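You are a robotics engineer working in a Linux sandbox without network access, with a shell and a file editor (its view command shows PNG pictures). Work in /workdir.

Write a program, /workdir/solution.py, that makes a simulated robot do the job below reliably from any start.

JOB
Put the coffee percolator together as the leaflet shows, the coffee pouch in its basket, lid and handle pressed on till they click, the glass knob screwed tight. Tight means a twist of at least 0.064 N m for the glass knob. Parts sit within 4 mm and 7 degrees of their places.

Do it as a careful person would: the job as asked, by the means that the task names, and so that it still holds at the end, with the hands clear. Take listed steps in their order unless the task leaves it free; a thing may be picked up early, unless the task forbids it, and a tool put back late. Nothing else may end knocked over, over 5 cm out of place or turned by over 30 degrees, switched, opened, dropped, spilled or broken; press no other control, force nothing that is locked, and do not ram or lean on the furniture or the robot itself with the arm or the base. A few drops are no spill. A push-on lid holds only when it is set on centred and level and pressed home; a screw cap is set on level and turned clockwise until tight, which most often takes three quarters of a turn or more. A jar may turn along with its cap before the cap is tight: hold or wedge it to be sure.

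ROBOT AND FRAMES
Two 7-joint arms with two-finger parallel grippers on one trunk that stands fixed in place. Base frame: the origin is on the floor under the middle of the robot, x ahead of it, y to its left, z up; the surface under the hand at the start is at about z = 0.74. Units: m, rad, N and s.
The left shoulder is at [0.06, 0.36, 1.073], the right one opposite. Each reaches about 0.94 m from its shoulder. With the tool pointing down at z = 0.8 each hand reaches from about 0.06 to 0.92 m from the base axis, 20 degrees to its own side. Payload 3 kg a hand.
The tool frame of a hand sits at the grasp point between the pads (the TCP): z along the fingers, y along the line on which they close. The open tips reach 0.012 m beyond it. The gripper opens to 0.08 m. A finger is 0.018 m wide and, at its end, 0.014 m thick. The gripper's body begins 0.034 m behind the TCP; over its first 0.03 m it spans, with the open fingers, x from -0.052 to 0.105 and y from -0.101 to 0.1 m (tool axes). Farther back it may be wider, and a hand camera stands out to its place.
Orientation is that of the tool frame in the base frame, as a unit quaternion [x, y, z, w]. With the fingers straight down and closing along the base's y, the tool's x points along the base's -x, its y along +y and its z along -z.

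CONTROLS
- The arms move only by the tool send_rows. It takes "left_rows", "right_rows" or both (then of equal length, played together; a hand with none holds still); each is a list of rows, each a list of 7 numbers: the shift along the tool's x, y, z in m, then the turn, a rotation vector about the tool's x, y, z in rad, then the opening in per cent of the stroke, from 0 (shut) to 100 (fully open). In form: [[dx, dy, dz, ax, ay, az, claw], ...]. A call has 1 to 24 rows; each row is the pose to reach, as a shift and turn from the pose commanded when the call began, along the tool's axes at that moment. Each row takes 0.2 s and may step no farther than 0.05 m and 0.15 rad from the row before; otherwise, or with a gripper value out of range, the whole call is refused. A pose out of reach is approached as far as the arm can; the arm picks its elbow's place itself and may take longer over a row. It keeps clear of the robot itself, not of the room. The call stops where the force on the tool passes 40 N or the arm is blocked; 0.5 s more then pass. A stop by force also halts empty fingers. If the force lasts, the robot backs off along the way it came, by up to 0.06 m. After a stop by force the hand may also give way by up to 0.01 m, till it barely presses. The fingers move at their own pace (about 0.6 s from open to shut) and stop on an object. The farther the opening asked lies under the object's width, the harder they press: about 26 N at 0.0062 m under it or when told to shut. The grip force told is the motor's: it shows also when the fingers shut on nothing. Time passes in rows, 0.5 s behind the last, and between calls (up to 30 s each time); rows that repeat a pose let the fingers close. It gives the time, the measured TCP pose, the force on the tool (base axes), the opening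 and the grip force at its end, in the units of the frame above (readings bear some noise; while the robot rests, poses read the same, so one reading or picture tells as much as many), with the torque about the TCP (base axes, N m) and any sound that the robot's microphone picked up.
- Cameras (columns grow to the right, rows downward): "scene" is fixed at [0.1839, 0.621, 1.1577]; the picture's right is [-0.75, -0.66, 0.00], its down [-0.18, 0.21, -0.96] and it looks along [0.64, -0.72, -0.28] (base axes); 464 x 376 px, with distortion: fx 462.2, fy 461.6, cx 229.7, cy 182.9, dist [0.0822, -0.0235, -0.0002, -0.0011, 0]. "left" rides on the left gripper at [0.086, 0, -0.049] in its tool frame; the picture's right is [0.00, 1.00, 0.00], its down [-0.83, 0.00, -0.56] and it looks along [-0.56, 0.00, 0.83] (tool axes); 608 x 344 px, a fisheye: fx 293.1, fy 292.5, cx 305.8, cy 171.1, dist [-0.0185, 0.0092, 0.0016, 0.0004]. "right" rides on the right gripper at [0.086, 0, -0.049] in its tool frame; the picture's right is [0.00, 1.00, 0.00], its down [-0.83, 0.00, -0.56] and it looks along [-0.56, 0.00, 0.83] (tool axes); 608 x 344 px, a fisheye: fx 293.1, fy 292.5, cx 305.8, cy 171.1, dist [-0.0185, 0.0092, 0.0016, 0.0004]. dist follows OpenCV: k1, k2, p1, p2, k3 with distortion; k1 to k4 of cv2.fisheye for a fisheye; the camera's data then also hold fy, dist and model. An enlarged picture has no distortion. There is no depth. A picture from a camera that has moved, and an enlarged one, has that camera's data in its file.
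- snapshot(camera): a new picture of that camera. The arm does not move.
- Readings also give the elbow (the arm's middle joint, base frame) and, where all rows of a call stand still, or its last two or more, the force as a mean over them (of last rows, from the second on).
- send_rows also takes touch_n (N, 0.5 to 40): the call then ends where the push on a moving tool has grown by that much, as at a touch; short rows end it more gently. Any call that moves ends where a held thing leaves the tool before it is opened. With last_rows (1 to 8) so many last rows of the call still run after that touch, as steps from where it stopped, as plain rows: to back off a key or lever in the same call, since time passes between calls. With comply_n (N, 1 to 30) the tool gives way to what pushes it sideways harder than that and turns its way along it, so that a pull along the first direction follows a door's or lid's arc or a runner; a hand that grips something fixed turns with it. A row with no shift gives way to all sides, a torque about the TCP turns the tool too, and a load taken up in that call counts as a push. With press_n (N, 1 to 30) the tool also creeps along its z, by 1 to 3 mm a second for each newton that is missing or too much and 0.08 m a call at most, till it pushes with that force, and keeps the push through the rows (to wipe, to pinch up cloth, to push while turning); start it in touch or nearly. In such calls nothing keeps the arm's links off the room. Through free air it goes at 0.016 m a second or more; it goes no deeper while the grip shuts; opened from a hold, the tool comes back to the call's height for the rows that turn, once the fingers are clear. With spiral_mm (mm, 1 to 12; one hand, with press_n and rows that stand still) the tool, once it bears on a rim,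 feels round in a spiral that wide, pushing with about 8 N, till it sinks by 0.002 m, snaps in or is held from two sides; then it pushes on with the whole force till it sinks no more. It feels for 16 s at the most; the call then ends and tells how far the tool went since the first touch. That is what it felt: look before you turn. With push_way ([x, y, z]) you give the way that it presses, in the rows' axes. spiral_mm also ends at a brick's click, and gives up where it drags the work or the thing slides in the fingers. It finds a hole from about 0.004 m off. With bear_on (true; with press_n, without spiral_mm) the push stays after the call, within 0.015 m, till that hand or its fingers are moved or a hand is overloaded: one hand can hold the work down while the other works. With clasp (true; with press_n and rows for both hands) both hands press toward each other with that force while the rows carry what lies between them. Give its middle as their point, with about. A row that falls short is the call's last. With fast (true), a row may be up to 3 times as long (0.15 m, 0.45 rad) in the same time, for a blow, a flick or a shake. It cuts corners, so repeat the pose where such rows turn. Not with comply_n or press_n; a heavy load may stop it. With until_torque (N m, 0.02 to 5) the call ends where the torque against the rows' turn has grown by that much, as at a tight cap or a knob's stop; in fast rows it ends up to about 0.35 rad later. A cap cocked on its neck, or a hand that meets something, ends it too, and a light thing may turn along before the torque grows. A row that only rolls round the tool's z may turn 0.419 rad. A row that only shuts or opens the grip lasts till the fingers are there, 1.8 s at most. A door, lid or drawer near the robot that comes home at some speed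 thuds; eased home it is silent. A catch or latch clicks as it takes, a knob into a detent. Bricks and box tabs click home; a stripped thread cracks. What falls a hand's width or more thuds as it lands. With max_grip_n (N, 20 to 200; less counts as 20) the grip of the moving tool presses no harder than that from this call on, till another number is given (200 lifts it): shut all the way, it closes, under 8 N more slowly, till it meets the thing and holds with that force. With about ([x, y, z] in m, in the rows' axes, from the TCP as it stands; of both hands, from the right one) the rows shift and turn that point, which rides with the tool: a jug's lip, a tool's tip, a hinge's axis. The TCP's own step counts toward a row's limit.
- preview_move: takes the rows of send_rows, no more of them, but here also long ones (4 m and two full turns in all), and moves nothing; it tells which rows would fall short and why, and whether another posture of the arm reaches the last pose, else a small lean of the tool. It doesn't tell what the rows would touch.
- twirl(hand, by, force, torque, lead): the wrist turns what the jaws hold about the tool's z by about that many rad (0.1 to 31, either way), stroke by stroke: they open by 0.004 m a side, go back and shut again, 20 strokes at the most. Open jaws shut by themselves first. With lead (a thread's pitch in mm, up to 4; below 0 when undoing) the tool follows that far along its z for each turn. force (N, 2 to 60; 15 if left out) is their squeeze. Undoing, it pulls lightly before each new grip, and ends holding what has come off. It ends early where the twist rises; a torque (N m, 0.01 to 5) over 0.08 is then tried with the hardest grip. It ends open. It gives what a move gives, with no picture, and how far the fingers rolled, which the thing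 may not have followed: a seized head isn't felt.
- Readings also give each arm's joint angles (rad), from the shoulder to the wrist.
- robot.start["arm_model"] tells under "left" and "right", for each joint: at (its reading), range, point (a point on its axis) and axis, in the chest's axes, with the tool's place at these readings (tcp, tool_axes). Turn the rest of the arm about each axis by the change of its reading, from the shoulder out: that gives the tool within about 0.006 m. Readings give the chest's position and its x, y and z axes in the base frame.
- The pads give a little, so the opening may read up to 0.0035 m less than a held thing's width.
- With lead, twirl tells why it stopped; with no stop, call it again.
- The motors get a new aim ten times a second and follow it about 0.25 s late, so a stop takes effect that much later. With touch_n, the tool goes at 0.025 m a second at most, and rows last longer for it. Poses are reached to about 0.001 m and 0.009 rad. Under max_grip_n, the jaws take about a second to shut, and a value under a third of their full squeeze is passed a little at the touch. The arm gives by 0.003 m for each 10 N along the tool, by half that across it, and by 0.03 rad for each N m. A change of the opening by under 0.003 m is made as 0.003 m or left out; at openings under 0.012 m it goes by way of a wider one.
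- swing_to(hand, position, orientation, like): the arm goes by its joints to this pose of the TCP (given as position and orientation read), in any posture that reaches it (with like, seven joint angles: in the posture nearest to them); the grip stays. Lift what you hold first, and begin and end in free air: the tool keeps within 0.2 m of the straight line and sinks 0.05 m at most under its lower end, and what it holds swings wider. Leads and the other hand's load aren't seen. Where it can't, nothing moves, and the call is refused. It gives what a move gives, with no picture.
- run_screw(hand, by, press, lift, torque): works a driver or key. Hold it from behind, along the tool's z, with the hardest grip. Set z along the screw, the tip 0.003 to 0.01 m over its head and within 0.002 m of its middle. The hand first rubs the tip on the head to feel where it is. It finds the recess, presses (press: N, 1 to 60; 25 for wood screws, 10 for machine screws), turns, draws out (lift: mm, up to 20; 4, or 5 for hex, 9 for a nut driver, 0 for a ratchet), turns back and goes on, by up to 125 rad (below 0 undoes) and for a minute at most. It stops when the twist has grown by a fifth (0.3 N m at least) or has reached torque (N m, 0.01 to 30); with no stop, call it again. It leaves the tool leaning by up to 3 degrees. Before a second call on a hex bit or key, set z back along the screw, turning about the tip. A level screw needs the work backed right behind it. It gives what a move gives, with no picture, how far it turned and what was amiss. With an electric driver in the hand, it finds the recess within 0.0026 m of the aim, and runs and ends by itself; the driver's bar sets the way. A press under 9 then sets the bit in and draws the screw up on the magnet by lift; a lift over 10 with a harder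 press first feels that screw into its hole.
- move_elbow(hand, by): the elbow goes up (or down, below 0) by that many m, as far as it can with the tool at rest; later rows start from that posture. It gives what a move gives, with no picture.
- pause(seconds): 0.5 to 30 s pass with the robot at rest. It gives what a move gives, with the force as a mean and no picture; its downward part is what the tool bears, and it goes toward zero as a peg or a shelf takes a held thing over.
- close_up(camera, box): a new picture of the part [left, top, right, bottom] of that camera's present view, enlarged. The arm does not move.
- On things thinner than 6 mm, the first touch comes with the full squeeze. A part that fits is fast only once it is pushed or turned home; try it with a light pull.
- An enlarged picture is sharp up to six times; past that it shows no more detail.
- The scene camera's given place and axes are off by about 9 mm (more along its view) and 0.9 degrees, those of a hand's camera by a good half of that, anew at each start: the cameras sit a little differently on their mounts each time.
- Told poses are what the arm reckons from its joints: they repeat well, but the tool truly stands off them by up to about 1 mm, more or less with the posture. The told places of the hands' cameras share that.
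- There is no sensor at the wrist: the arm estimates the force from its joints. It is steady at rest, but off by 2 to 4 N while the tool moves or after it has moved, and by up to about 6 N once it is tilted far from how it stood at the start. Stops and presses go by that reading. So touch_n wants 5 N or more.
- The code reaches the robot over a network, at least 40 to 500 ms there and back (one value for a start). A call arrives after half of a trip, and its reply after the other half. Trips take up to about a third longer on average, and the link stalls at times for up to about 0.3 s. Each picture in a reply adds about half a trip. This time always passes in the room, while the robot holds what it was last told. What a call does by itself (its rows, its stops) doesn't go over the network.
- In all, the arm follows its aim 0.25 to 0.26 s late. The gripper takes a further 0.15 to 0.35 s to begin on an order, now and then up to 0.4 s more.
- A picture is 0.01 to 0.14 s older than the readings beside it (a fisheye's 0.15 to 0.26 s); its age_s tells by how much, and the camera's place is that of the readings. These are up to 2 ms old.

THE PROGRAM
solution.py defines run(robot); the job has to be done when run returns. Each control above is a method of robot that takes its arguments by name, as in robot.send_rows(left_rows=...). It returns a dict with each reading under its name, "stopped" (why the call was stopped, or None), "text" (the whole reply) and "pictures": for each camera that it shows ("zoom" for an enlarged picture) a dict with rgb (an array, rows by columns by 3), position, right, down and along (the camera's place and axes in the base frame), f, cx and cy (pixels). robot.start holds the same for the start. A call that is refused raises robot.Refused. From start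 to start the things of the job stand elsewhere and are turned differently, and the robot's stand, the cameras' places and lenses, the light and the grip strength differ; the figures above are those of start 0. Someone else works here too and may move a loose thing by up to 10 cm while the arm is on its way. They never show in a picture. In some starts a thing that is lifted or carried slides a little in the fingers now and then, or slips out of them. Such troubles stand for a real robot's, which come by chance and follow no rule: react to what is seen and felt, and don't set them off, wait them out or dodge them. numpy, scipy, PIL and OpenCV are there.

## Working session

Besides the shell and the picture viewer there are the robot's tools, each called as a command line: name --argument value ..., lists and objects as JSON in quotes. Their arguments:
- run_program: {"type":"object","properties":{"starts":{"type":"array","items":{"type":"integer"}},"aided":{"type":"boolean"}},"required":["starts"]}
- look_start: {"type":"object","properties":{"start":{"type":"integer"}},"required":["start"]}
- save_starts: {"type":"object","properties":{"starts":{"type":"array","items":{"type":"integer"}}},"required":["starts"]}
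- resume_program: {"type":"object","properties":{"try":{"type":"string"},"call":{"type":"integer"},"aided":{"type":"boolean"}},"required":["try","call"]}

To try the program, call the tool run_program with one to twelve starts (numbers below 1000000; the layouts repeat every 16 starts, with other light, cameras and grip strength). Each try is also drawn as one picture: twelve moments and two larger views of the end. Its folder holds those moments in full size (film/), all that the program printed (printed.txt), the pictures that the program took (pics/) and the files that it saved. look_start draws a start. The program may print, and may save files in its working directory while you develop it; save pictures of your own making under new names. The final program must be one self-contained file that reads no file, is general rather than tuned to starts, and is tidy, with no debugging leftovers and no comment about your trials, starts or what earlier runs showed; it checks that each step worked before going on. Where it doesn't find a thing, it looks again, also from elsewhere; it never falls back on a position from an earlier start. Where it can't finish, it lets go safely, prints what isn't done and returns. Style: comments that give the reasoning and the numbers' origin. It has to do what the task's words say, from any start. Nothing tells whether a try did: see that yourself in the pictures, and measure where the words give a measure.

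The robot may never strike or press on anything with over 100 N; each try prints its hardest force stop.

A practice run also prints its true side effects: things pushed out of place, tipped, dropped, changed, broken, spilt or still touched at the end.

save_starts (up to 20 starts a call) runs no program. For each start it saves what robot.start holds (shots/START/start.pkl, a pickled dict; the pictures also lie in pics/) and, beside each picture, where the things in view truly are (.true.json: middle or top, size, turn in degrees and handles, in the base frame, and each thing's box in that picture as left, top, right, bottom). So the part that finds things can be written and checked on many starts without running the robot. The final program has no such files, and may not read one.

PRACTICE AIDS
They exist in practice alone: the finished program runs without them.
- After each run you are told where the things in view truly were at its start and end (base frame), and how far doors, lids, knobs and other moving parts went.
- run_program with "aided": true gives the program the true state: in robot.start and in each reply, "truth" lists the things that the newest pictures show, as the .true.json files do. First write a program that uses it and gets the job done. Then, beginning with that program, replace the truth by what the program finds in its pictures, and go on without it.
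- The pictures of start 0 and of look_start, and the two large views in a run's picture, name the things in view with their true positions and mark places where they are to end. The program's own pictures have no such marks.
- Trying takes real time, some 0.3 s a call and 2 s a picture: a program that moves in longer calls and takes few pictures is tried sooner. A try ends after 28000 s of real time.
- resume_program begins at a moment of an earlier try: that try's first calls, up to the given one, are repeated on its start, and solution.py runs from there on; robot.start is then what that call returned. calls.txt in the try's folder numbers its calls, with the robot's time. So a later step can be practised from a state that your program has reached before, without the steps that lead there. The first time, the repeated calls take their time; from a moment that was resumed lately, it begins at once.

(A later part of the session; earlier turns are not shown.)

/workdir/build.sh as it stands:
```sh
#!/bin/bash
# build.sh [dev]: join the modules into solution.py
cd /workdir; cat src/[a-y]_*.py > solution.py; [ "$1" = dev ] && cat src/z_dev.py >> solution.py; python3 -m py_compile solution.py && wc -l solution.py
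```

run_program --starts '[325,320,321,322,323,324,326,327,328,331,333,335]' --aided true

```text
start 325: the program ran to its end; ended at 957 s after 458 calls; force stops 0; side effects: none; picture: runs/077_start325/film.png
truly, at the start (base frame, m): percolator pot middle [0.789, -0.115, 0.809], turned -93.0 degrees; pump stem middle [0.63, -0.112, 0.811], turned -76.0 degrees; basket spring middle [0.8, 0.018, 0.749], turned 2.0 degrees; coffee basket middle [0.681, 0.313, 0.76], turned -149.0 degrees; coffee pouch middle [0.751, 0.169, 0.753], turned -146.0 degrees; spreader plate middle [0.671, -0.335, 0.748], turned 2.0 degrees; percolator lid middle [0.797, -0.354, 0.756], turned -89.0 degrees; glass knob middle [0.69, -0.471, 0.756], turned 88.0 degrees; wooden handle middle [0.634, -0.219, 0.753], turned -49.0 degrees
truly, at the end (base frame, m): percolator pot middle [0.641, 0.072, 0.809], turned -84.0 degrees; pump stem middle [0.642, 0.069, 0.815], turned -116.0 degrees; basket spring middle [0.642, 0.07, 0.815], turned -14.0 degrees; coffee basket middle [0.642, 0.07, 0.844], turned -59.0 degrees; coffee pouch middle [0.642, 0.071, 0.84], turned 18.0 degrees; spreader plate middle [0.642, 0.07, 0.872], turned -61.0 degrees; percolator lid middle [0.641, 0.07, 0.887], turned -150.0 degrees; glass knob middle [0.641, 0.07, 0.913], turned 157.0 degrees; wooden handle middle [0.651, -0.016, 0.817], turned -106.0 degrees; burner grate middle [0.735, 0.728, 0.965], turned 0.0 degrees; burner cap middle [0.734, 0.728, 0.954], turned 0.0 degrees
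truly, parts that move: red gift box left inner wall turns from 90 (shut) to 0 (open) degrees: -0 at the start, -0 to -0 on the way, -0 at the end; red gift box left wall top turns from 90 (shut) to 0 (open) degrees: -0 at the start, -0 to -0 on the way, -0 at the end; red gift box left outer wall turns from 90 (shut) to 0 (open) degrees: -0 at the start, -0 to -0 on the way, -0 at the end; red gift box left back ear turns from 90 (shut) to 0 (open) degrees: 0 at the start, 0 to 0 on the way, 0 at the end; red gift box left front ear turns from 90 (shut) to 0 (open) degrees: -0 at the start, -0 to -0 on the way, -0 at the end; red gift box left lid wing turns from 90 (shut) to 0 (open) degrees: 0 at the start, 0 to 0 on the way, 0 at the end
The percolator is put together.

start 320: the program ran to its end; ended at 1080 s after 493 calls; force stops 0; side effects: none; picture: runs/077_start320/film.png
truly, at the start (base frame, m): percolator pot middle [0.68, -0.021, 0.809], turned 46.0 degrees; pump stem middle [0.736, 0.21, 0.811], turned 137.0 degrees; basket spring middle [0.709, 0.136, 0.749], turned 103.0 degrees; coffee basket middle [0.864, 0.112, 0.76], turned -179.0 degrees; coffee pouch middle [0.848, 0.255, 0.753], turned 118.0 degrees; spreader plate middle [0.619, -0.358, 0.748], turned 165.0 degrees; percolator lid middle [0.758, -0.317, 0.756], turned -27.0 degrees; glass knob middle [0.704, -0.452, 0.756], turned 92.0 degrees; wooden handle middle [0.854, -0.064, 0.753], turned 90.0 degrees; burner grate middle [0.735, 0.728, 0.965], turned 0.0 degrees; burner cap middle [0.734, 0.728, 0.954], turned 0.0 degrees
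truly, at the end (base frame, m): percolator pot middle [0.688, -0.017, 0.809], turned -105.0 degrees; pump stem middle [0.688, -0.02, 0.815], turned 72.0 degrees; basket spring middle [0.687, -0.019, 0.815], turned -12.0 degrees; coffee basket middle [0.688, -0.02, 0.844], turned -147.0 degrees; coffee pouch middle [0.688, -0.022, 0.84], turned 49.0 degrees; spreader plate middle [0.688, -0.02, 0.872], turned -68.0 degrees; percolator lid middle [0.688, -0.02, 0.887], turned 98.0 degrees; glass knob middle [0.688, -0.02, 0.913], turned -7.0 degrees; wooden handle middle [0.666, -0.103, 0.817], turned -129.0 degrees; burner grate middle [0.735, 0.728, 0.965], turned 0.0 degrees; burner cap middle [0.734, 0.728, 0.954], turned 0.0 degrees
truly, parts that move: red gift box left inner wall turns from 90 (shut) to 0 (open) degrees: -0 at the start, -0 to -0 on the way, -0 at the end; red gift box left wall top turns from 90 (shut) to 0 (open) degrees: -0 at the start, -0 to -0 on the way, -0 at the end; red gift box left outer wall turns from 90 (shut) to 0 (open) degrees: -0 at the start, -0 to -0 on the way, -0 at the end; red gift box left back ear turns from 90 (shut) to 0 (open) degrees: 0 at the start, 0 to 0 on the way, 0 at the end; red gift box left front ear turns from 90 (shut) to 0 (open) degrees: -0 at the start, -0 to -0 on the way, -0 at the end; red gift box left lid wing turns from 90 (shut) to 0 (open) degrees: 0 at the start, 0 to 0 on the way, 0 at the end
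The percolator is put together.

start 321: the program ran to its end; ended at 1248 s after 554 calls; force stops 0; side effects: none; picture: runs/077_start321/film.png
truly, at the start (base frame, m): percolator pot middle [0.771, -0.012, 0.809], turned -47.0 degrees; pump stem middle [0.598, 0.026, 0.811], turned -23.0 degrees; basket spring middle [0.733, 0.147, 0.749], turned -54.0 degrees; coffee basket middle [0.619, 0.191, 0.76], turned 45.0 degrees; coffee pouch middle [0.847, 0.199, 0.753], turned 144.0 degrees; spreader plate middle [0.721, -0.269, 0.748], turned 118.0 degrees; percolator lid middle [0.902, -0.393, 0.756], turned 2.0 degrees; glass knob middle [0.736, -0.395, 0.756], turned 19.0 degrees; wooden handle middle [0.618, -0.224, 0.753], turned 80.0 degrees
truly, at the end (base frame, m): percolator pot middle [0.692, -0.063, 0.809], turned -105.0 degrees; pump stem middle [0.692, -0.065, 0.815], turned 84.0 degrees; basket spring middle [0.693, -0.066, 0.815], turned 57.0 degrees; coffee basket middle [0.692, -0.065, 0.844], turned 139.0 degrees; coffee pouch middle [0.694, -0.065, 0.84], turned 157.0 degrees; spreader plate middle [0.692, -0.066, 0.872], turned 4.0 degrees; percolator lid middle [0.692, -0.065, 0.887], turned -149.0 degrees; glass knob middle [0.692, -0.065, 0.913], turned 8.0 degrees; wooden handle middle [0.67, -0.149, 0.817], turned -130.0 degrees; burner grate middle [0.735, 0.728, 0.965], turned 0.0 degrees; burner cap middle [0.734, 0.728, 0.954], turned 0.0 degrees
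truly, parts that move: red gift box left inner wall turns from 90 (shut) to 0 (open) degrees: -0 at the start, -0 to -0 on the way, -0 at the end; red gift box left lid wing turns from 90 (shut) to 0 (open) degrees: 0 at the start, 0 to 0 on the way, 0 at the end; red gift box left wall top turns from 90 (shut) to 0 (open) degrees: -0 at the start, -0 to -0 on the way, -0 at the end; red gift box left back ear turns from 90 (shut) to 0 (open) degrees: 0 at the start, 0 to 0 on the way, 0 at the end; red gift box left outer wall turns from 90 (shut) to 0 (open) degrees: -0 at the start, -0 to -0 on the way, -0 at the end
Trouble: the fingers shut on 0 mm, which isn't the pouch.
Trouble: the handle is not in the fingers.
The percolator is put together.

start 322: the program ran to its end; ended at 1087 s after 536 calls; force stops 0; side effects: none; picture: runs/077_start322/film.png
truly, at the start (base frame, m): percolator pot middle [0.695, -0.063, 0.809], turned -7.0 degrees; pump stem middle [0.767, 0.091, 0.811], turned -100.0 degrees; basket spring middle [0.845, -0.007, 0.749], turned -70.0 degrees; coffee basket middle [0.691, 0.241, 0.76], turned -136.0 degrees; coffee pouch middle [0.606, 0.067, 0.753], turned -77.0 degrees; spreader plate middle [0.807, -0.446, 0.748], turned 122.0 degrees; percolator lid middle [0.812, -0.249, 0.756], turned 86.0 degrees; glass knob middle [0.712, -0.261, 0.756], turned 53.0 degrees; wooden handle middle [0.616, -0.388, 0.753], turned -23.0 degrees
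truly, at the end (base frame, m): percolator pot middle [0.643, -0.098, 0.809], turned -104.0 degrees; pump stem middle [0.643, -0.101, 0.815], turned -130.0 degrees; basket spring middle [0.643, -0.1, 0.815], turned -142.0 degrees; coffee basket middle [0.643, -0.101, 0.844], turned -159.0 degrees; coffee pouch middle [0.644, -0.101, 0.84], turned -20.0 degrees; spreader plate middle [0.643, -0.101, 0.872], turned -38.0 degrees; percolator lid middle [0.643, -0.1, 0.887], turned -64.0 degrees; glass knob middle [0.643, -0.1, 0.913], turned 149.0 degrees; wooden handle middle [0.622, -0.184, 0.817], turned -106.0 degrees; burner grate middle [0.735, 0.728, 0.965], turned 0.0 degrees; burner cap middle [0.734, 0.728, 0.954], turned 0.0 degrees
truly, parts that move: red gift box left inner wall turns from 90 (shut) to 0 (open) degrees: -0 at the start, -0 to -0 on the way, -0 at the end; red gift box left wall top turns from 90 (shut) to 0 (open) degrees: -0 at the start, -0 to -0 on the way, -0 at the end; red gift box left back ear turns from 90 (shut) to 0 (open) degrees: 0 at the start, 0 to 0 on the way, 0 at the end; red gift box left lid wing turns from 90 (shut) to 0 (open) degrees: 0 at the start, 0 to 0 on the way, 0 at the end; red gift box left outer wall turns from 90 (shut) to 0 (open) degrees: -0 at the start, -0 to -0 on the way, -0 at the end; red gift box left front ear turns from 90 (shut) to 0 (open) degrees: -0 at the start, -0 to -0 on the way, -0 at the end
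The percolator is put together.

start 323: the program ran to its end; ended at 884 s after 472 calls; force stops 0; side effects: none; picture: runs/077_start323/film.png
truly, at the start (base frame, m): percolator pot middle [0.779, 0.019, 0.809], turned 57.0 degrees; pump stem middle [0.604, -0.047, 0.811], turned 18.0 degrees; basket spring middle [0.625, 0.034, 0.749], turned -47.0 degrees; coffee basket middle [0.629, 0.247, 0.76], turned -44.0 degrees; coffee pouch middle [0.795, 0.218, 0.753], turned 143.0 degrees; spreader plate middle [0.705, -0.161, 0.748], turned -9.0 degrees; percolator lid middle [0.762, -0.299, 0.756], turned -98.0 degrees; glass knob middle [0.896, -0.346, 0.756], turned 52.0 degrees; wooden handle middle [0.707, -0.429, 0.753], turned -19.0 degrees
truly, at the end (base frame, m): percolator pot middle [0.721, -0.014, 0.809], turned -102.0 degrees; pump stem middle [0.721, -0.015, 0.815], turned 95.0 degrees; basket spring middle [0.721, -0.015, 0.815], turned -14.0 degrees; coffee basket middle [0.721, -0.015, 0.844], turned -51.0 degrees; coffee pouch middle [0.721, -0.014, 0.84], turned 75.0 degrees; spreader plate middle [0.721, -0.015, 0.872], turned 26.0 degrees; percolator lid middle [0.72, -0.016, 0.887], turned 20.0 degrees; glass knob middle [0.72, -0.016, 0.913], turned -91.0 degrees; wooden handle middle [0.702, -0.1, 0.817], turned -103.0 degrees; burner grate middle [0.735, 0.728, 0.965], turned 0.0 degrees; burner cap middle [0.734, 0.728, 0.954], turned 0.0 degrees
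truly, parts that move: red gift box left inner wall turns from 90 (shut) to 0 (open) degrees: -0 at the start, -0 to -0 on the way, -0 at the end; red gift box left wall top turns from 90 (shut) to 0 (open) degrees: -0 at the start, -0 to -0 on the way, -0 at the end; red gift box left back ear turns from 90 (shut) to 0 (open) degrees: 0 at the start, 0 to 0 on the way, 0 at the end; red gift box left outer wall turns from 90 (shut) to 0 (open) degrees: -0 at the start, -0 to -0 on the way, -0 at the end; red gift box left front ear turns from 90 (shut) to 0 (open) degrees: -0 at the start, -0 to -0 on the way, -0 at the end
The percolator is put together.

start 324: the program ran to its end; ended at 1100 s after 557 calls; force stops 0; side effects: none; picture: runs/077_start324/film.png
truly, at the start (base frame, m): percolator pot middle [0.781, -0.215, 0.809], turned -10.0 degrees; pump stem middle [0.863, 0.062, 0.811], turned -56.0 degrees; basket spring middle [0.59, -0.131, 0.749], turned -64.0 degrees; coffee basket middle [0.747, 0.126, 0.76], turned 137.0 degrees; coffee pouch middle [0.663, -0.021, 0.753], turned -105.0 degrees; spreader plate middle [0.595, -0.246, 0.748], turned 136.0 degrees; percolator lid middle [0.742, -0.4, 0.756], turned -24.0 degrees; glass knob middle [0.746, -0.534, 0.756], turned -154.0 degrees; wooden handle middle [0.616, -0.552, 0.753], turned -5.0 degrees
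truly, at the end (base frame, m): percolator pot middle [0.621, 0.104, 0.809], turned -89.0 degrees; pump stem middle [0.621, 0.1, 0.815], turned -167.0 degrees; basket spring middle [0.622, 0.101, 0.815], turned 161.0 degrees; coffee basket middle [0.622, 0.101, 0.844], turned -141.0 degrees; coffee pouch middle [0.622, 0.1, 0.84], turned 22.0 degrees; spreader plate middle [0.622, 0.1, 0.872], turned -31.0 degrees; percolator lid middle [0.622, 0.102, 0.887], turned -179.0 degrees; glass knob middle [0.622, 0.102, 0.913], turned -158.0 degrees; wooden handle middle [0.623, 0.016, 0.817], turned -174.0 degrees; burner grate middle [0.735, 0.628, 0.965], turned 0.0 degrees; burner cap middle [0.734, 0.628, 0.954], turned 0.0 degrees
truly, parts that move: red gift box left inner wall turns from 90 (shut) to 0 (open) degrees: -0 at the start, -0 to -0 on the way, -0 at the end; red gift box left wall top turns from 90 (shut) to 0 (open) degrees: -0 at the start, -0 to -0 on the way, -0 at the end; red gift box left outer wall turns from 90 (shut) to 0 (open) degrees: -0 at the start, -0 to -0 on the way, -0 at the end; red gift box left back ear turns from 90 (shut) to 0 (open) degrees: 0 at the start, 0 to 0 on the way, 0 at the end; red gift box left lid wing turns from 90 (shut) to 0 (open) degrees: 0 at the start, 0 to 0 on the way, 0 at the end; red gift box left front ear turns from 90 (shut) to 0 (open) degrees: -0 at the start, -0 to -0 on the way, -0 at the end
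Trouble: the lid is not in the fingers.
Trouble: the knob is not where it was seen.
Trouble: the handle is not in the fingers.
The percolator is put together.

start 326: the program ran to its end; ended at 925 s after 456 calls; force stops 0; side effects: none; picture: runs/077_start326/film.png
truly, at the start (base frame, m): percolator pot middle [0.671, 0.03, 0.809], turned 85.0 degrees; pump stem middle [0.792, -0.066, 0.811], turned -2.0 degrees; basket spring middle [0.775, 0.097, 0.749], turned 19.0 degrees; coffee basket middle [0.646, 0.275, 0.76], turned 10.0 degrees; coffee pouch middle [0.762, 0.289, 0.753], turned 131.0 degrees; spreader plate middle [0.669, -0.404, 0.748], turned -159.0 degrees; percolator lid middle [0.743, -0.27, 0.756], turned -96.0 degrees; glass knob middle [0.699, -0.148, 0.756], turned -117.0 degrees; wooden handle middle [0.863, -0.189, 0.753], turned -135.0 degrees
truly, at the end (base frame, m): percolator pot middle [0.673, 0.035, 0.809], turned -102.0 degrees; pump stem middle [0.672, 0.033, 0.815], turned 108.0 degrees; basket spring middle [0.673, 0.033, 0.815], turned -9.0 degrees; coffee basket middle [0.673, 0.034, 0.844], turned -89.0 degrees; coffee pouch middle [0.672, 0.032, 0.84], turned 27.0 degrees; spreader plate middle [0.672, 0.033, 0.872], turned -54.0 degrees; percolator lid middle [0.673, 0.033, 0.887], turned -6.0 degrees; glass knob middle [0.673, 0.033, 0.913], turned 26.0 degrees; wooden handle middle [0.655, -0.051, 0.817], turned -84.0 degrees; burner grate middle [0.735, 0.728, 0.965], turned 0.0 degrees; burner cap middle [0.734, 0.728, 0.954], turned 0.0 degrees
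truly, parts that move: red gift box left inner wall turns from 90 (shut) to 0 (open) degrees: -0 at the start, -0 to -0 on the way, -0 at the end; red gift box left wall top turns from 90 (shut) to 0 (open) degrees: -0 at the start, -0 to -0 on the way, -0 at the end; red gift box left outer wall turns from 90 (shut) to 0 (open) degrees: -0 at the start, -0 to -0 on the way, -0 at the end; red gift box left front ear turns from 90 (shut) to 0 (open) degrees: -0 at the start, -0 to -0 on the way, -0 at the end; red gift box left back ear turns from 90 (shut) to 0 (open) degrees: 0 at the start, 0 to 0 on the way, 0 at the end
The percolator is put together.

start 327: the program ran to its end; ended at 1125 s after 596 calls; force stops 0; side effects: none; picture: runs/077_start327/film.png
truly, at the start (base frame, m): percolator pot middle [0.782, -0.105, 0.809], turned -79.0 degrees; pump stem middle [0.856, 0.126, 0.811], turned -125.0 degrees; basket spring middle [0.722, 0.105, 0.749], turned 158.0 degrees; coffee basket middle [0.704, 0.195, 0.76], turned -118.0 degrees; coffee pouch middle [0.602, 0.075, 0.753], turned 88.0 degrees; spreader plate middle [0.781, -0.289, 0.748], turned -136.0 degrees; percolator lid middle [0.735, -0.471, 0.756], turned -158.0 degrees; glass knob middle [0.627, -0.324, 0.756], turned 131.0 degrees; wooden handle middle [0.624, -0.14, 0.753], turned -53.0 degrees
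truly, at the end (base frame, m): percolator pot middle [0.712, -0.021, 0.809], turned -103.0 degrees; pump stem middle [0.711, -0.023, 0.815], turned -66.0 degrees; basket spring middle [0.711, -0.023, 0.815], turned 32.0 degrees; coffee basket middle [0.711, -0.023, 0.844], turned -21.0 degrees; coffee pouch middle [0.71, -0.022, 0.84], turned -134.0 degrees; spreader plate middle [0.711, -0.023, 0.872], turned 123.0 degrees; percolator lid middle [0.711, -0.024, 0.887], turned 118.0 degrees; glass knob middle [0.711, -0.024, 0.913], turned 150.0 degrees; wooden handle middle [0.691, -0.107, 0.817], turned -38.0 degrees; burner grate middle [0.735, 0.728, 0.965], turned 0.0 degrees; burner cap middle [0.734, 0.728, 0.954], turned 0.0 degrees
truly, parts that move: red gift box left inner wall turns from 90 (shut) to 0 (open) degrees: -0 at the start, -0 to -0 on the way, -0 at the end; red gift box left wall top turns from 90 (shut) to 0 (open) degrees: -0 at the start, -0 to -0 on the way, -0 at the end; red gift box left outer wall turns from 90 (shut) to 0 (open) degrees: -0 at the start, -0 to -0 on the way, -0 at the end; red gift box left back ear turns from 90 (shut) to 0 (open) degrees: 0 at the start, 0 to 0 on the way, 0 at the end; red gift box left lid wing turns from 90 (shut) to 0 (open) degrees: 0 at the start, 0 to 0 on the way, 0 at the end; red gift box left front ear turns from 90 (shut) to 0 (open) degrees: -0 at the start, -0 to -0 on the way, -0 at the end
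Trouble: the handle is not in the fingers.
The percolator is put together.

start 328: the program ran to its end; ended at 2205 s after 1002 calls; force stops 0; side effects: perc knob broken; picture: runs/077_start328/film.png
truly, at the start (base frame, m): percolator pot middle [0.694, -0.003, 0.809], turned -66.0 degrees; pump stem middle [0.793, 0.163, 0.811], turned 123.0 degrees; basket spring middle [0.827, -0.158, 0.749], turned -172.0 degrees; coffee basket middle [0.679, 0.17, 0.76], turned -93.0 degrees; coffee pouch middle [0.841, 0.29, 0.753], turned -142.0 degrees; spreader plate middle [0.629, -0.295, 0.748], turned 71.0 degrees; percolator lid middle [0.796, -0.316, 0.756], turned -66.0 degrees; glass knob middle [0.574, -0.155, 0.756], turned -77.0 degrees; wooden handle middle [0.737, -0.502, 0.753], turned -33.0 degrees
truly, at the end (base frame, m): percolator pot middle [0.695, -0.003, 0.809], turned -66.0 degrees; pump stem middle [0.695, -0.004, 0.815], turned -163.0 degrees; basket spring middle [0.696, -0.003, 0.815], turned 112.0 degrees; coffee basket middle [0.695, -0.004, 0.844], turned 53.0 degrees; coffee pouch middle [0.696, -0.002, 0.84], turned -76.0 degrees; spreader plate middle [0.695, -0.003, 0.872], turned -11.0 degrees; percolator lid middle [0.696, -0.005, 0.887], turned -147.0 degrees; glass knob middle [1.244, 9.347, -60.008], turned 17.0 degrees; wooden handle middle [0.737, -0.502, 0.753], turned -33.0 degrees; burner grate middle [0.735, 0.728, 0.965], turned 0.0 degrees
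truly, parts that move: red gift box left inner wall turns from 90 (shut) to 0 (open) degrees: -0 at the start, -0 to -0 on the way, -0 at the end; red gift box left wall top turns from 90 (shut) to 0 (open) degrees: -0 at the start, -0 to -0 on the way, -0 at the end; red gift box left lid wing turns from 90 (shut) to 0 (open) degrees: 0 at the start, 0 to 0 on the way, 0 at the end; red gift box left back ear turns from 90 (shut) to 0 (open) degrees: 0 at the start, 0 to 0 on the way, 0 at the end; red gift box left outer wall turns from 90 (shut) to 0 (open) degrees: -0 at the start, -0 to -0 on the way, -0 at the end; red gift box lid turns from 90 (shut) to 0 (open) degrees: -0 at the start, -0 to -0 on the way, -0 at the end; red gift box left front ear turns from 90 (shut) to 0 (open) degrees: -0 at the start, -0 to -0 on the way, -0 at the end
Trouble: the knob is not in the fingers.
Trouble: the knob is not where it was seen.
Trouble: no hand gets at the knob.
Trouble: the knob is not where it was seen.
Trouble: no hand gets at the knob.
Trouble: the knob is not where it was seen.
Trouble: no hand gets at the knob.
Trouble: no hand gets at the knob.
Trouble: no hand gets at the knob.
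Trouble: no hand gets at the knob.
Trouble: no hand gets at the knob.
Trouble: no hand gets at the knob.
Not fitted: knob, handle.

start 331: the program ran to its end; ended at 1065 s after 453 calls; force stops 0; side effects: none; picture: runs/077_start331/film.png
truly, at the start (base frame, m): percolator pot middle [0.777, -0.155, 0.809], turned -9.0 degrees; pump stem middle [0.851, 0.008, 0.811], turned -28.0 degrees; basket spring middle [0.74, -0.023, 0.749], turned -3.0 degrees; coffee basket middle [0.695, 0.085, 0.76], turned -8.0 degrees; coffee pouch middle [0.706, 0.256, 0.753], turned 151.0 degrees; spreader plate middle [0.571, -0.196, 0.748], turned -48.0 degrees; percolator lid middle [0.733, -0.318, 0.756], turned -154.0 degrees; glass knob middle [0.861, -0.426, 0.756], turned 158.0 degrees; wooden handle middle [0.695, -0.451, 0.753], turned -102.0 degrees; burner grate middle [0.735, 0.728, 0.965], turned 0.0 degrees; burner cap middle [0.734, 0.728, 0.954], turned 0.0 degrees
truly, at the end (base frame, m): percolator pot middle [0.623, -0.045, 0.809], turned -88.0 degrees; pump stem middle [0.623, -0.048, 0.815], turned -60.0 degrees; basket spring middle [0.623, -0.048, 0.815], turned 113.0 degrees; coffee basket middle [0.624, -0.048, 0.844], turned 67.0 degrees; coffee pouch middle [0.623, -0.048, 0.84], turned 153.0 degrees; spreader plate middle [0.623, -0.048, 0.872], turned 50.0 degrees; percolator lid middle [0.623, -0.047, 0.887], turned 64.0 degrees; glass knob middle [0.623, -0.047, 0.913], turned -112.0 degrees; wooden handle middle [0.627, -0.133, 0.817], turned -106.0 degrees; burner grate middle [0.735, 0.728, 0.965], turned 0.0 degrees; burner cap middle [0.734, 0.728, 0.954], turned 0.0 degrees
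truly, parts that move: red gift box left inner wall turns from 90 (shut) to 0 (open) degrees: -0 at the start, -0 to -0 on the way, -0 at the end; red gift box left wall top turns from 90 (shut) to 0 (open) degrees: -0 at the start, -0 to -0 on the way, -0 at the end; red gift box left back ear turns from 90 (shut) to 0 (open) degrees: 0 at the start, 0 to 0 on the way, 0 at the end; red gift box left lid wing turns from 90 (shut) to 0 (open) degrees: 0 at the start, 0 to 0 on the way, 0 at the end; red gift box left outer wall turns from 90 (shut) to 0 (open) degrees: -0 at the start, -0 to -0 on the way, -0 at the end; red gift box left front ear turns from 90 (shut) to 0 (open) degrees: -0 at the start, -0 to -0 on the way, -0 at the end
The percolator is put together.

start 333: the program ran to its end; ended at 854 s after 453 calls; force stops 0; side effects: none; picture: runs/077_start333/film.png
truly, at the start (base frame, m): percolator pot middle [0.741, -0.049, 0.809], turned 119.0 degrees; pump stem middle [0.751, 0.122, 0.811], turned 140.0 degrees; basket spring middle [0.629, 0.168, 0.749], turned -16.0 degrees; coffee basket middle [0.687, 0.298, 0.76], turned -138.0 degrees; coffee pouch middle [0.872, 0.16, 0.753], turned -165.0 degrees; spreader plate middle [0.642, -0.35, 0.748], turned 174.0 degrees; percolator lid middle [0.797, -0.258, 0.756], turned 176.0 degrees; glass knob middle [0.582, -0.098, 0.756], turned -134.0 degrees; wooden handle middle [0.752, -0.383, 0.753], turned -6.0 degrees
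truly, at the end (base frame, m): percolator pot middle [0.67, 0.028, 0.809], turned -103.0 degrees; pump stem middle [0.669, 0.026, 0.815], turned -10.0 degrees; basket spring middle [0.669, 0.026, 0.815], turned -98.0 degrees; coffee basket middle [0.669, 0.026, 0.844], turned 89.0 degrees; coffee pouch middle [0.67, 0.026, 0.84], turned 40.0 degrees; spreader plate middle [0.669, 0.026, 0.872], turned -114.0 degrees; percolator lid middle [0.67, 0.025, 0.887], turned -104.0 degrees; glass knob middle [0.67, 0.025, 0.913], turned 18.0 degrees; wooden handle middle [0.651, -0.059, 0.817], turned -106.0 degrees; burner grate middle [0.735, 0.728, 0.965], turned 0.0 degrees; burner cap middle [0.734, 0.728, 0.954], turned 0.0 degrees
truly, parts that move: red gift box left inner wall turns from 90 (shut) to 0 (open) degrees: -0 at the start, -0 to -0 on the way, -0 at the end; red gift box left wall top turns from 90 (shut) to 0 (open) degrees: -0 at the start, -0 to -0 on the way, -0 at the end; red gift box left outer wall turns from 90 (shut) to 0 (open) degrees: -0 at the start, -0 to -0 on the way, -0 at the end; red gift box left back ear turns from 90 (shut) to 0 (open) degrees: 0 at the start, 0 to 0 on the way, 0 at the end
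The percolator is put together.

start 335: the program ran to its end; ended at 968 s after 493 calls; force stops 0; side effects: none; picture: runs/077_start335/film.png
truly, at the start (base frame, m): percolator pot middle [0.658, -0.363, 0.809], turned 75.0 degrees; pump stem middle [0.792, 0.07, 0.811], turned -55.0 degrees; basket spring middle [0.719, -0.024, 0.749], turned 48.0 degrees; coffee basket middle [0.597, 0.127, 0.76], turned -150.0 degrees; coffee pouch middle [0.648, 0.255, 0.753], turned 82.0 degrees; spreader plate middle [0.823, -0.296, 0.748], turned -110.0 degrees; percolator lid middle [0.83, -0.447, 0.756], turned -37.0 degrees; glass knob middle [0.737, -0.117, 0.756], turned -11.0 degrees; wooden handle middle [0.855, -0.029, 0.753], turned -143.0 degrees
truly, at the end (base frame, m): percolator pot middle [0.623, -0.022, 0.809], turned -104.0 degrees; pump stem middle [0.621, -0.025, 0.815], turned 172.0 degrees; basket spring middle [0.621, -0.026, 0.815], turned 81.0 degrees; coffee basket middle [0.621, -0.026, 0.844], turned 154.0 degrees; coffee pouch middle [0.621, -0.028, 0.84], turned -18.0 degrees; spreader plate middle [0.622, -0.026, 0.872], turned 36.0 degrees; percolator lid middle [0.622, -0.025, 0.887], turned 89.0 degrees; glass knob middle [0.622, -0.025, 0.913], turned 3.0 degrees; wooden handle middle [0.601, -0.108, 0.817], turned -81.0 degrees; burner grate middle [0.735, 0.678, 0.965], turned 0.0 degrees; burner cap middle [0.734, 0.678, 0.954], turned 0.0 degrees
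truly, parts that move: red gift box left inner wall turns from 90 (shut) to 0 (open) degrees: -0 at the start, -0 to -0 on the way, -0 at the end; red gift box left wall top turns from 90 (shut) to 0 (open) degrees: -0 at the start, -0 to -0 on the way, -0 at the end; red gift box left back ear turns from 90 (shut) to 0 (open) degrees: 0 at the start, 0 to 0 on the way, 0 at the end
The percolator is put together.
```

```bash
cd /workdir && ./build.sh; R=$(ls runs | tail -1 | cut -c1-3); for d in runs/${R}_*; do echo "== $d"; grep -h "CONTACT\|FOREARM" $d/dev.txt | cut -c1-150 | head -8; done
```

```text
1871 solution.py
== runs/077_start320
[95 232s]   FOREARM left clear 19 housing off [-7. 21. -4.] tilt 18 [0.8624 0.1139 0.7743]
[96 233s]   FOREARM left clear 19 housing off [-6. 21. -4.] tilt 18 [0.8625 0.1141 0.7745]
[451 984s]   FOREARM right clear 315 housing off [-52.  13. -57.] tilt -89 [ 0.6332 -0.2285  0.8799]
[459 1006s]   FOREARM right clear 307 housing off [-52.  14. -64.] tilt -89 [ 0.6715 -0.237   0.8811]
[462 1010s]   FOREARM right clear 323 housing off [-51.  12. -51.] tilt -89 [ 0.5952 -0.2166  0.88  ]
[466 1017s]   FOREARM right clear 205 housing off [-50.  11. -58.] tilt -88 [ 0.6648 -0.1017  0.8797]
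[467 1018s]   FOREARM right clear 202 housing off [-52.  13. -56.] tilt -88 [ 0.6656 -0.1035  0.8689]
[468 1019s]   FOREARM right clear 202 housing off [-52.  12. -56.] tilt -88 [ 0.6654 -0.1034  0.869 ]
== runs/077_start321
[516 1155s]   FOREARM right clear 292 housing off [-58.  15. -63.] tilt -89 [ 0.634  -0.2787  0.8468]
[517 1156s]   FOREARM right clear 307 housing off [-53.  14. -64.] tilt -89 [ 0.6333 -0.276   0.8811]
[525 1179s]   FOREARM right clear 271 housing off [-54.  13. -71.] tilt -89 [ 0.6743 -0.2866  0.8797]
[528 1183s]   FOREARM right clear 324 housing off [-53.  13. -58.] tilt -89 [ 0.5971 -0.2657  0.8816]
[532 1190s]   FOREARM right clear 205 housing off [-51.  13. -59.] tilt -89 [ 0.6686 -0.151   0.8809]
[533 1192s]   FOREARM right clear 198 housing off [-53.  13. -59.] tilt -89 [ 0.6686 -0.1512  0.8655]
[534 1193s]   FOREARM right clear 198 housing off [-53.  12. -59.] tilt -89 [ 0.67   -0.1512  0.8658]
[535 1194s]   FOREARM right clear 198 housing off [-53.  13. -59.] tilt -89 [ 0.6689 -0.1512  0.8655]
== runs/077_start322
[147 350s]   FOREARM right clear 162 housing off [ -6. -43. -21.] tilt -34 [ 0.847  -0.0066  0.8583]
[148 351s]   FOREARM right clear 150 housing off [ -6. -43. -21.] tilt -34 [ 0.8451 -0.0058  0.8269]
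[149 352s]   FOREARM right clear 150 housing off [ -6. -43. -21.] tilt -34 [ 0.8451 -0.006   0.827 ]
[152 355s]   FOREARM right clear 143 housing off [ -7. -42. -22.] tilt -34 [ 0.8453 -0.0063  0.8023]
[153 358s]   FOREARM right clear 134 housing off [ -7. -38. -20.] tilt -34 [ 0.8452 -0.0067  0.7567]
[154 359s]   FOREARM right clear 134 housing off [ -7. -38. -20.] tilt -34 [ 0.8452 -0.0068  0.7567]
[155 366s]   FOREARM right clear 229 housing off [ -2. -76. -34.] tilt -34 [ 0.7797 -0.0451  0.7664]
[156 367s]   FOREARM right clear 229 housing off [ -1. -78. -33.] tilt -34 [ 0.7806 -0.0446  0.7668]
== runs/077_start323
[435 804s]   FOREARM right clear 314 housing off [-53.  13. -63.] tilt -89 [ 0.6682 -0.2261  0.8809]
[443 824s]   FOREARM right clear 305 housing off [-53.  13. -70.] tilt -89 [ 0.7077 -0.2359  0.8806]
[446 827s]   FOREARM right clear 323 housing off [-52.  12. -57.] tilt -89 [ 0.6318 -0.2162  0.8807]
[450 833s]   FOREARM right clear 205 housing off [-51.  13. -61.] tilt -89 [ 0.7019 -0.1018  0.881 ]
[451 834s]   FOREARM right clear 198 housing off [-53.  13. -62.] tilt -90 [ 0.7027 -0.1015  0.8692]
[452 834s]   FOREARM right clear 198 housing off [-54.  14. -62.] tilt -90 [ 0.7024 -0.1017  0.8698]
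[453 838s]   FOREARM right clear 183 housing off [-57.  15. -62.] tilt -90 [ 0.7024 -0.1017  0.838 ]
[454 840s]   FOREARM right clear 183 housing off [-57.  16. -61.] tilt -90 [ 0.7028 -0.102   0.8383]
== runs/077_start324
[518 1018s]   FOREARM right clear 299 housing off [-64.  10. -62.] tilt -85 [ 0.5897 -0.1183  0.815 ]
[519 1020s]   FOREARM right clear 315 housing off [-54.  14. -54.] tilt -89 [ 0.5894 -0.1089  0.8803]
[526 1035s]   FOREARM right clear 308 housing off [-56.  13. -65.] tilt -89 [ 0.6273 -0.1201  0.8805]
[529 1038s]   FOREARM right clear 322 housing off [-51.  13. -45.] tilt -89 [ 0.5506 -0.0986  0.8809]
[533 1044s]   FOREARM right clear 198 housing off [-44.  11. -38.] tilt -88 [0.6236 0.0155 0.8806]
[534 1045s]   FOREARM right clear 196 housing off [-46.  11. -39.] tilt -88 [0.6221 0.015  0.8693]
[535 1046s]   FOREARM right clear 194 housing off [-46.  11. -40.] tilt -88 [0.6228 0.0167 0.8696]
[536 1046s]   FOREARM right clear 196 housing off [-45.  10. -39.] tilt -88 [0.6231 0.0155 0.8699]
== runs/077_start325
[106 244s]   FOREARM left clear 20 housing off [-4. 11. -3.] tilt 10 [0.7986 0.0183 0.7551]
[418 865s]   FOREARM right clear 313 housing off [-59.  14. -74.] tilt -89 [ 0.6157 -0.1403  0.88  ]
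[425 884s]   FOREARM right clear 303 housing off [-59.  15. -83.] tilt -89 [ 0.6534 -0.1527  0.8798]
[428 887s]   FOREARM right clear 322 housing off [-59.  15. -65.] tilt -89 [ 0.5765 -0.1303  0.8792]
[432 894s]   FOREARM right clear 194 housing off [-53.  13. -58.] tilt -89 [ 0.6508 -0.0168  0.8787]
[433 895s]   FOREARM right clear 192 housing off [-54.  12. -59.] tilt -88 [ 0.6507 -0.0166  0.8692]
[434 896s]   FOREARM right clear 191 housing off [-55.  13. -58.] tilt -89 [ 0.651  -0.0162  0.8691]
[435 897s]   FOREARM right clear 191 housing off [-55.  13. -59.] tilt -88 [ 0.6513 -0.0171  0.868 ]
== runs/077_start326
[414 837s]   FOREARM right clear 317 housing off [-51.  13. -54.] tilt -89 [ 0.6206 -0.1783  0.8801]
[422 856s]   FOREARM right clear 308 housing off [-51.  13. -60.] tilt -89 [ 0.6603 -0.1876  0.8794]
[425 860s]   FOREARM right clear 322 housing off [-50.  13. -48.] tilt -89 [ 0.5826 -0.1668  0.8807]
[429 866s]   FOREARM right clear 203 housing off [-50.  11. -55.] tilt -88 [ 0.6552 -0.051   0.8811]
[430 867s]   FOREARM right clear 200 housing off [-51.  12. -53.] tilt -88 [ 0.6555 -0.0524  0.8682]
[431 868s]   FOREARM right clear 200 housing off [-51.  12. -53.] tilt -88 [ 0.6553 -0.0524  0.8681]
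[432 869s]   FOREARM right clear 199 housing off [-52.  13. -53.] tilt -88 [ 0.6558 -0.0517  0.8683]
[433 870s]   FOREARM right clear 199 housing off [-51.  12. -53.] tilt -88 [ 0.6559 -0.0518  0.8686]
== runs/077_start327
[496 909s]   FOREARM right clear 315 housing off [-53.  13. -62.] tilt -89 [ 0.656  -0.2319  0.8802]
[504 928s]   FOREARM right clear 298 housing off [-52.  12. -69.] tilt -89 [ 0.6929 -0.2441  0.8813]
[507 931s]   FOREARM right clear 322 housing off [-51.  12. -57.] tilt -89 [ 0.616  -0.2226  0.8815]
[511 935s]   FOREARM right clear 232 housing off [-53.  13. -63.] tilt -89 [ 0.6719 -0.1361  0.8813]
[513 938s]   FOREARM right clear 232 housing off [-53.  13. -63.] tilt -89 [ 0.6719 -0.1356  0.8816]
[559 1051s]   FOREARM right clear 315 housing off [-52.  13. -61.] tilt -89 [ 0.6583 -0.2344  0.88  ]
[567 1068s]   FOREARM right clear 298 housing off [-53.  12. -69.] tilt -89 [ 0.6965 -0.2455  0.8804]
[570 1071s]   FOREARM right clear 323 housing off [-51.  13. -55.] tilt -89 [ 0.6192 -0.2239  0.8808]
== runs/077_start328
== runs/077_start331
[418 971s]   FOREARM right clear 316 housing off [-55.  14. -60.] tilt -89 [ 0.5923 -0.2607  0.8812]
[426 993s]   FOREARM right clear 307 housing off [-55.  12. -68.] tilt -88 [ 0.632  -0.2697  0.8808]
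[429 998s]   FOREARM right clear 322 housing off [-54.  13. -54.] tilt -89 [ 0.5543 -0.2487  0.8803]
[433 1005s]   FOREARM right clear 198 housing off [-50.  12. -52.] tilt -88 [ 0.6269 -0.1346  0.8812]
[434 1006s]   FOREARM right clear 195 housing off [-52.  12. -52.] tilt -89 [ 0.6263 -0.1344  0.8668]
[435 1011s]   FOREARM right clear 184 housing off [-55.  13. -52.] tilt -88 [ 0.6265 -0.1344  0.8362]
[436 1013s]   FOREARM right clear 184 housing off [-56.  13. -51.] tilt -88 [ 0.626  -0.1342  0.8366]
[437 1014s]   FOREARM right clear 199 housing off [-50.  11. -52.] tilt -88 [ 0.6268 -0.1352  0.8792]
== runs/077_start333
[417 776s]   FOREARM right clear 315 housing off [-51.  13. -52.] tilt -89 [ 0.6156 -0.1839  0.8793]
[425 794s]   FOREARM right clear 309 housing off [-52.  13. -58.] tilt -89 [ 0.6534 -0.1938  0.8801]
[428 797s]   FOREARM right clear 322 housing off [-49.  12. -46.] tilt -89 [ 0.5762 -0.1727  0.88  ]
[432 803s]   FOREARM right clear 204 housing off [-49.  12. -50.] tilt -89 [ 0.6503 -0.0591  0.8795]
[433 804s]   FOREARM right clear 200 housing off [-50.  13. -49.] tilt -89 [ 0.6497 -0.0594  0.8674]
[434 808s]   FOREARM right clear 184 housing off [-53.  14. -48.] tilt -89 [ 0.6493 -0.0599  0.8358]
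[435 810s]   FOREARM right clear 185 housing off [-54.  14. -48.] tilt -89 [ 0.6488 -0.0599  0.8361]
[436 811s]   FOREARM right clear 205 housing off [-48.  13. -49.] tilt -89 [ 0.6497 -0.0597  0.8807]
== runs/077_start335
[458 885s]   FOREARM right clear 313 housing off [-62.  15. -76.] tilt -89 [ 0.5672 -0.2325  0.8811]
[466 904s]   FOREARM right clear 303 housing off [-60.  15. -82.] tilt -89 [ 0.6049 -0.2434  0.8793]
[469 908s]   FOREARM right clear 322 housing off [-63.  16. -71.] tilt -89 [ 0.5289 -0.2229  0.8802]
[473 914s]   FOREARM right clear 203 housing off [-56.  13. -62.] tilt -88 [ 0.5999 -0.1077  0.8791]
[474 914s]   FOREARM right clear 200 housing off [-58.  13. -62.] tilt -88 [ 0.5997 -0.1077  0.8692]
[475 918s]   FOREARM right clear 183 housing off [-63.  15. -62.] tilt -88 [ 0.6    -0.1083  0.8369]
[476 920s]   FOREARM right clear 184 housing off [-63.  14. -62.] tilt -88 [ 0.5995 -0.108   0.8373]
[477 921s]   FOREARM right clear 204 housing off [-56.  12. -63.] tilt -88 [ 0.6003 -0.1085  0.8798]
```

```bash
cd /workdir && grep -c CONTACT runs/077_*/dev.txt | tr '\n' ' '; echo; grep -h FOREARM runs/077_*/dev.txt | awk '$6<20' | cut -c1-130| head; echo; sed -n '/=== FIT knob/,$p' runs/077_start328/dev.txt | head -24 | cut -c1-260; sed -n '/def put_knob/,/def put_handle/p' src/f_job.py | head -60
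```

```text
runs/077_start320/dev.txt:0 runs/077_start321/dev.txt:0 runs/077_start322/dev.txt:0 runs/077_start323/dev.txt:0 runs/077_start324/dev.txt:0 runs/077_start325/dev.txt:0 runs/077_start326/dev.txt:0 runs/077_start327/dev.txt:0 runs/077_start328/dev.txt:0 runs/077_start331/dev.txt:0 runs/077_start333/dev.txt:0 runs/077_start335/dev.txt:0 
[95 232s]   FOREARM left clear 19 housing off [-7. 21. -4.] tilt 18 [0.8624 0.1139 0.7743]
[96 233s]   FOREARM left clear 19 housing off [-6. 21. -4.] tilt 18 [0.8625 0.1141 0.7745]

[276 523s] === FIT knob
[281 535s]   see best knob m0.90 at [ 0.5735 -0.1544  0.74  ] moved [-0.8  0.8 -0. ] lean 0.0 err [-0.5  0.6  0.5] tilt 0
[282 536s]   settled in 1 [-0.28  0.16 -0.3 ] [ 0.4 -3.7 -1.5]
[283 540s]   send l {'touch_n': 8} [ 0.5737 -0.1543  0.7603] F [0.6, 1.2, 0.4] w 0.0475 
[284 541s]   send l {'max_grip_n': 200} [ 0.5735 -0.1543  0.7606] F [2.4, 1.2, 0.2] w 0.031 
[284 541s] picked knob left tilt0 roll0 yaw-45 cost0.0 hold [-0.1  0.  20.6]
[285 546s]   send l {} [ 0.6716 -0.0298  0.9497] F [-1.3, 0.5, -0.9] w 0.0 heard: thud stopped in row 20 (left hand): the held thing left the tool;
[285 546s] Trouble: the knob is not in the fingers.
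[286 547s]   send l {} [ 0.6716 -0.0294  0.9498] F [-0.3, -0.1, -0.9] w 0.03 heard: crash 
[290 557s]   swing left [-0.963, -0.606, 0.724, 2.541, 0.433, 1.121, -0.536] 
[299 575s]   swing left [-0.548, -0.485, 0.351, 2.56, 0.182, 1.045, -0.33] 
[305 586s]   pot yaw -64 -66.0
[305 586s] survey 4 WRONG knob true [1.244, 9.347, -60.008] front 0.531 yaw -64 pot 0.71 (0.696,-0.005) han 1.19 (0.740,-0.501) kno 0.35 (0.963,-0.192)
[307 596s]   swing right [-0.415, -0.459, 0.22, 2.553, 0.117, 1.045, -0.284] 
[315 611s]   swing left [-0.564, -0.483, 0.365, 2.559, 0.192, 1.049, -0.333] 
[321 623s]   pot yaw -66 -66.0
[321 623s] survey 8 WRONG knob true [1.244, 9.347, -60.008] front 0.531 yaw -66 pot 0.78 (0.696,-0.005) han 1.19 (0.740,-0.501) kno 0.50 (0.854,-0.615)
[323 635s]   swing right [-0.403, -0.463, 0.211, 2.56, 0.112, 1.037, -0.269] 
[332 654s]   swing left [-0.541, -0.476, 0.342, 2.555, 0.176, 1.049, -0.33] 
[338 665s]   pot yaw -66 -66.0
[338 665s] survey 12 WRONG knob true [1.244, 9.347, -60.008] front 0.532 yaw -66 pot 0.78 (0.696,-0.005) han 1.21 (0.740,-0.501) kno 0.50 (0.854,-0.615)
[342 684s]   see find_pot lid m0.96 at [ 0.6963 -0.0046  0.8713] moved [0.7 0.  0.3] lean 0.0 err [0.3 0.4 0.3] tilt 0
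[343 684s]   see is_seated knob m0.64 at [ 0.6958 -0.0046  0.8973] moved [-0.5  0.1 -0. ] lean 0.0 err [ -548.2 -9351.6 60921.8] tilt 141
[347 692s]   see find_pot lid m0.92 at [ 0.6968 -0.0045  0.871 ] moved [0.5 0.1 0. ] lean 0.0 err [0.8 0.5 0. ] tilt 0
    def put_knob(self, arm):
        """Into the lid's neck, with a first stroke so that the thread has taken."""
        entry = LID.seat + LID.shape.height - KNOB.seat
        for _ in range(4):
            # On the thread it stands 4 mm high; on the neck's edge, 6 mm.
            if self.lower(arm, self.aim(arm), entry, 0.0, MM) < entry + 3 * MM:
                self.twist(arm, STROKE / 2)
                return
            arm.rise(0.02)
        raise Mishap("the knob doesn't go into the lid")

    def twist(self, arm, angle):
        """One clockwise stroke about the pot's axis, under a push of 10 N."""
        axis = at_height(self.table.places[POT].foot, arm.pose.position[2])
        arm.send([replace(arm.pose, yaw=arm.pose.yaw - spin).putting(arm.pose.inward(axis), axis)
                  for spin in np.linspace(0, angle, 22)[1:]], press_n=10)
        arm.release()
        arm.rise(0.04)

    def screw(self, arm):
        """The torque reading wanders by more than the 0.064 N m that the task asks for, so the
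        pot is the gauge: pushed with 10 N, it takes over 0.2 N m to turn it on the table. The
        knob is tight once it is all the way down and the pot turns along, and that also brings
        the pin round. The thread has a turn and a half of 3 mm each."""
        table, before, tight = self.table, None, False
        start = arm.yaws(table.places[POT].foot).mean() + STROKE / 2
        for _ in range(14):
            self.go(arm, Pose(at_height(table.places[POT].foot, OVER_POT), start))
            arm.rest()
            view = arm.look(table.places[POT].foot + ring(0.1, 0.09, 12), 0.005)
            pot = self.find_pot(view)
            table.yaw = pot_yaw([view], pot)
            knob = locate([arm.look(KNOB.shape.surface(table.seat(KNOB)), 0.01)], KNOB.shape,
                          Place(pot.along(KNOB.seat + 2 * MM), UP), (0, 0, 5 * MM),
                          screens=[LID.shape.screen(table.seat(LID))])
            if knob.match < 0.7:
                raise Mishap("the knob is not on the lid")
            down = knob.foot[2] - pot.foot[2] < KNOB.seat + 1.5 * MM
            tight = down and (tight or before is not None and abs(wrap(table.yaw - before)) > 0.3)
            if tight and abs(wrap(table.yaw - HANDLE_YAW)) < 0.4:
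                return
            before = table.yaw
            self.regrip(arm, KNOB, knob, start)
            self.twist(arm, min(STROKE, (table.yaw - HANDLE_YAW) % (2 * np.pi)) if tight else STROKE)
        raise Mishap("the knob doesn't get tight")

    def hold_pot(self):
        """The pin stands outside the pot's foot, so the push on the handle would tip the pot.
        The left hand bears on the lid's far side with shut fingers, 38 mm out, where it is
        16 mm high under them."""
        arm, table = self.left, self.table
        yaw = self.yaw_at_pot(arm, table.yaw)

        def touch():
            return Pose(table.seat(LID).along(0.016 + TIPS) - 0.038 * heading(yaw), yaw)

        if arm.spare_reach(touch().moved(HOVER * UP)) < 0.005:
            return
        arm.follow(table.route(arm, touch().moved(HOVER * UP)))
        arm.set_jaws(0.0)
```

```bash
cd /workdir && grep -n "KNOB = \|KNOB_" -A4 src/c_parts.py | head -30; echo; grep -h "is not in the fingers" runs/*/printed.txt | sort | uniq -c; ls runs/*/printed.txt | wc -l; grep -l "knob is not in the fingers" runs/*/printed.txt | while read f; do echo $f $(tail -1 $f); done
```

```text
58:KNOB = Part("knob", Lathe((0, 0), (10, 0), (10, 6.7), (16, 6.7), (16.4, 18.5), (14.5, 27), (8, 32), (0, 33), rough=0.8),
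59-            pale, (7, 24), grip=0.021, width=0.032, seat=0.157)
60-HANDLE = Part("handle", Lathe((4.5, 0), (12, 0), (12, 28), (13, 58.5), (12, 83.5), (9, 89.5), (0, 89.5), (0, 30),
61-                              (4.5, 30)),
62-              brown, (4, 45), grip=0.0635, width=0.0255, seat=0.032, waist=0.0635, slope=0.018)

     10 Trouble: the basket is not in the fingers.
     23 Trouble: the handle is not in the fingers.
      1 Trouble: the knob is not in the fingers.
     10 Trouble: the lid is not in the fingers.
      4 Trouble: the plate is not in the fingers.
      2 Trouble: the pouch is not in the fingers.
      3 Trouble: the spring is not in the fingers.
     10 Trouble: the stem is not in the fingers.
224
runs/077_start328/printed.txt Not fitted: knob, handle.
```

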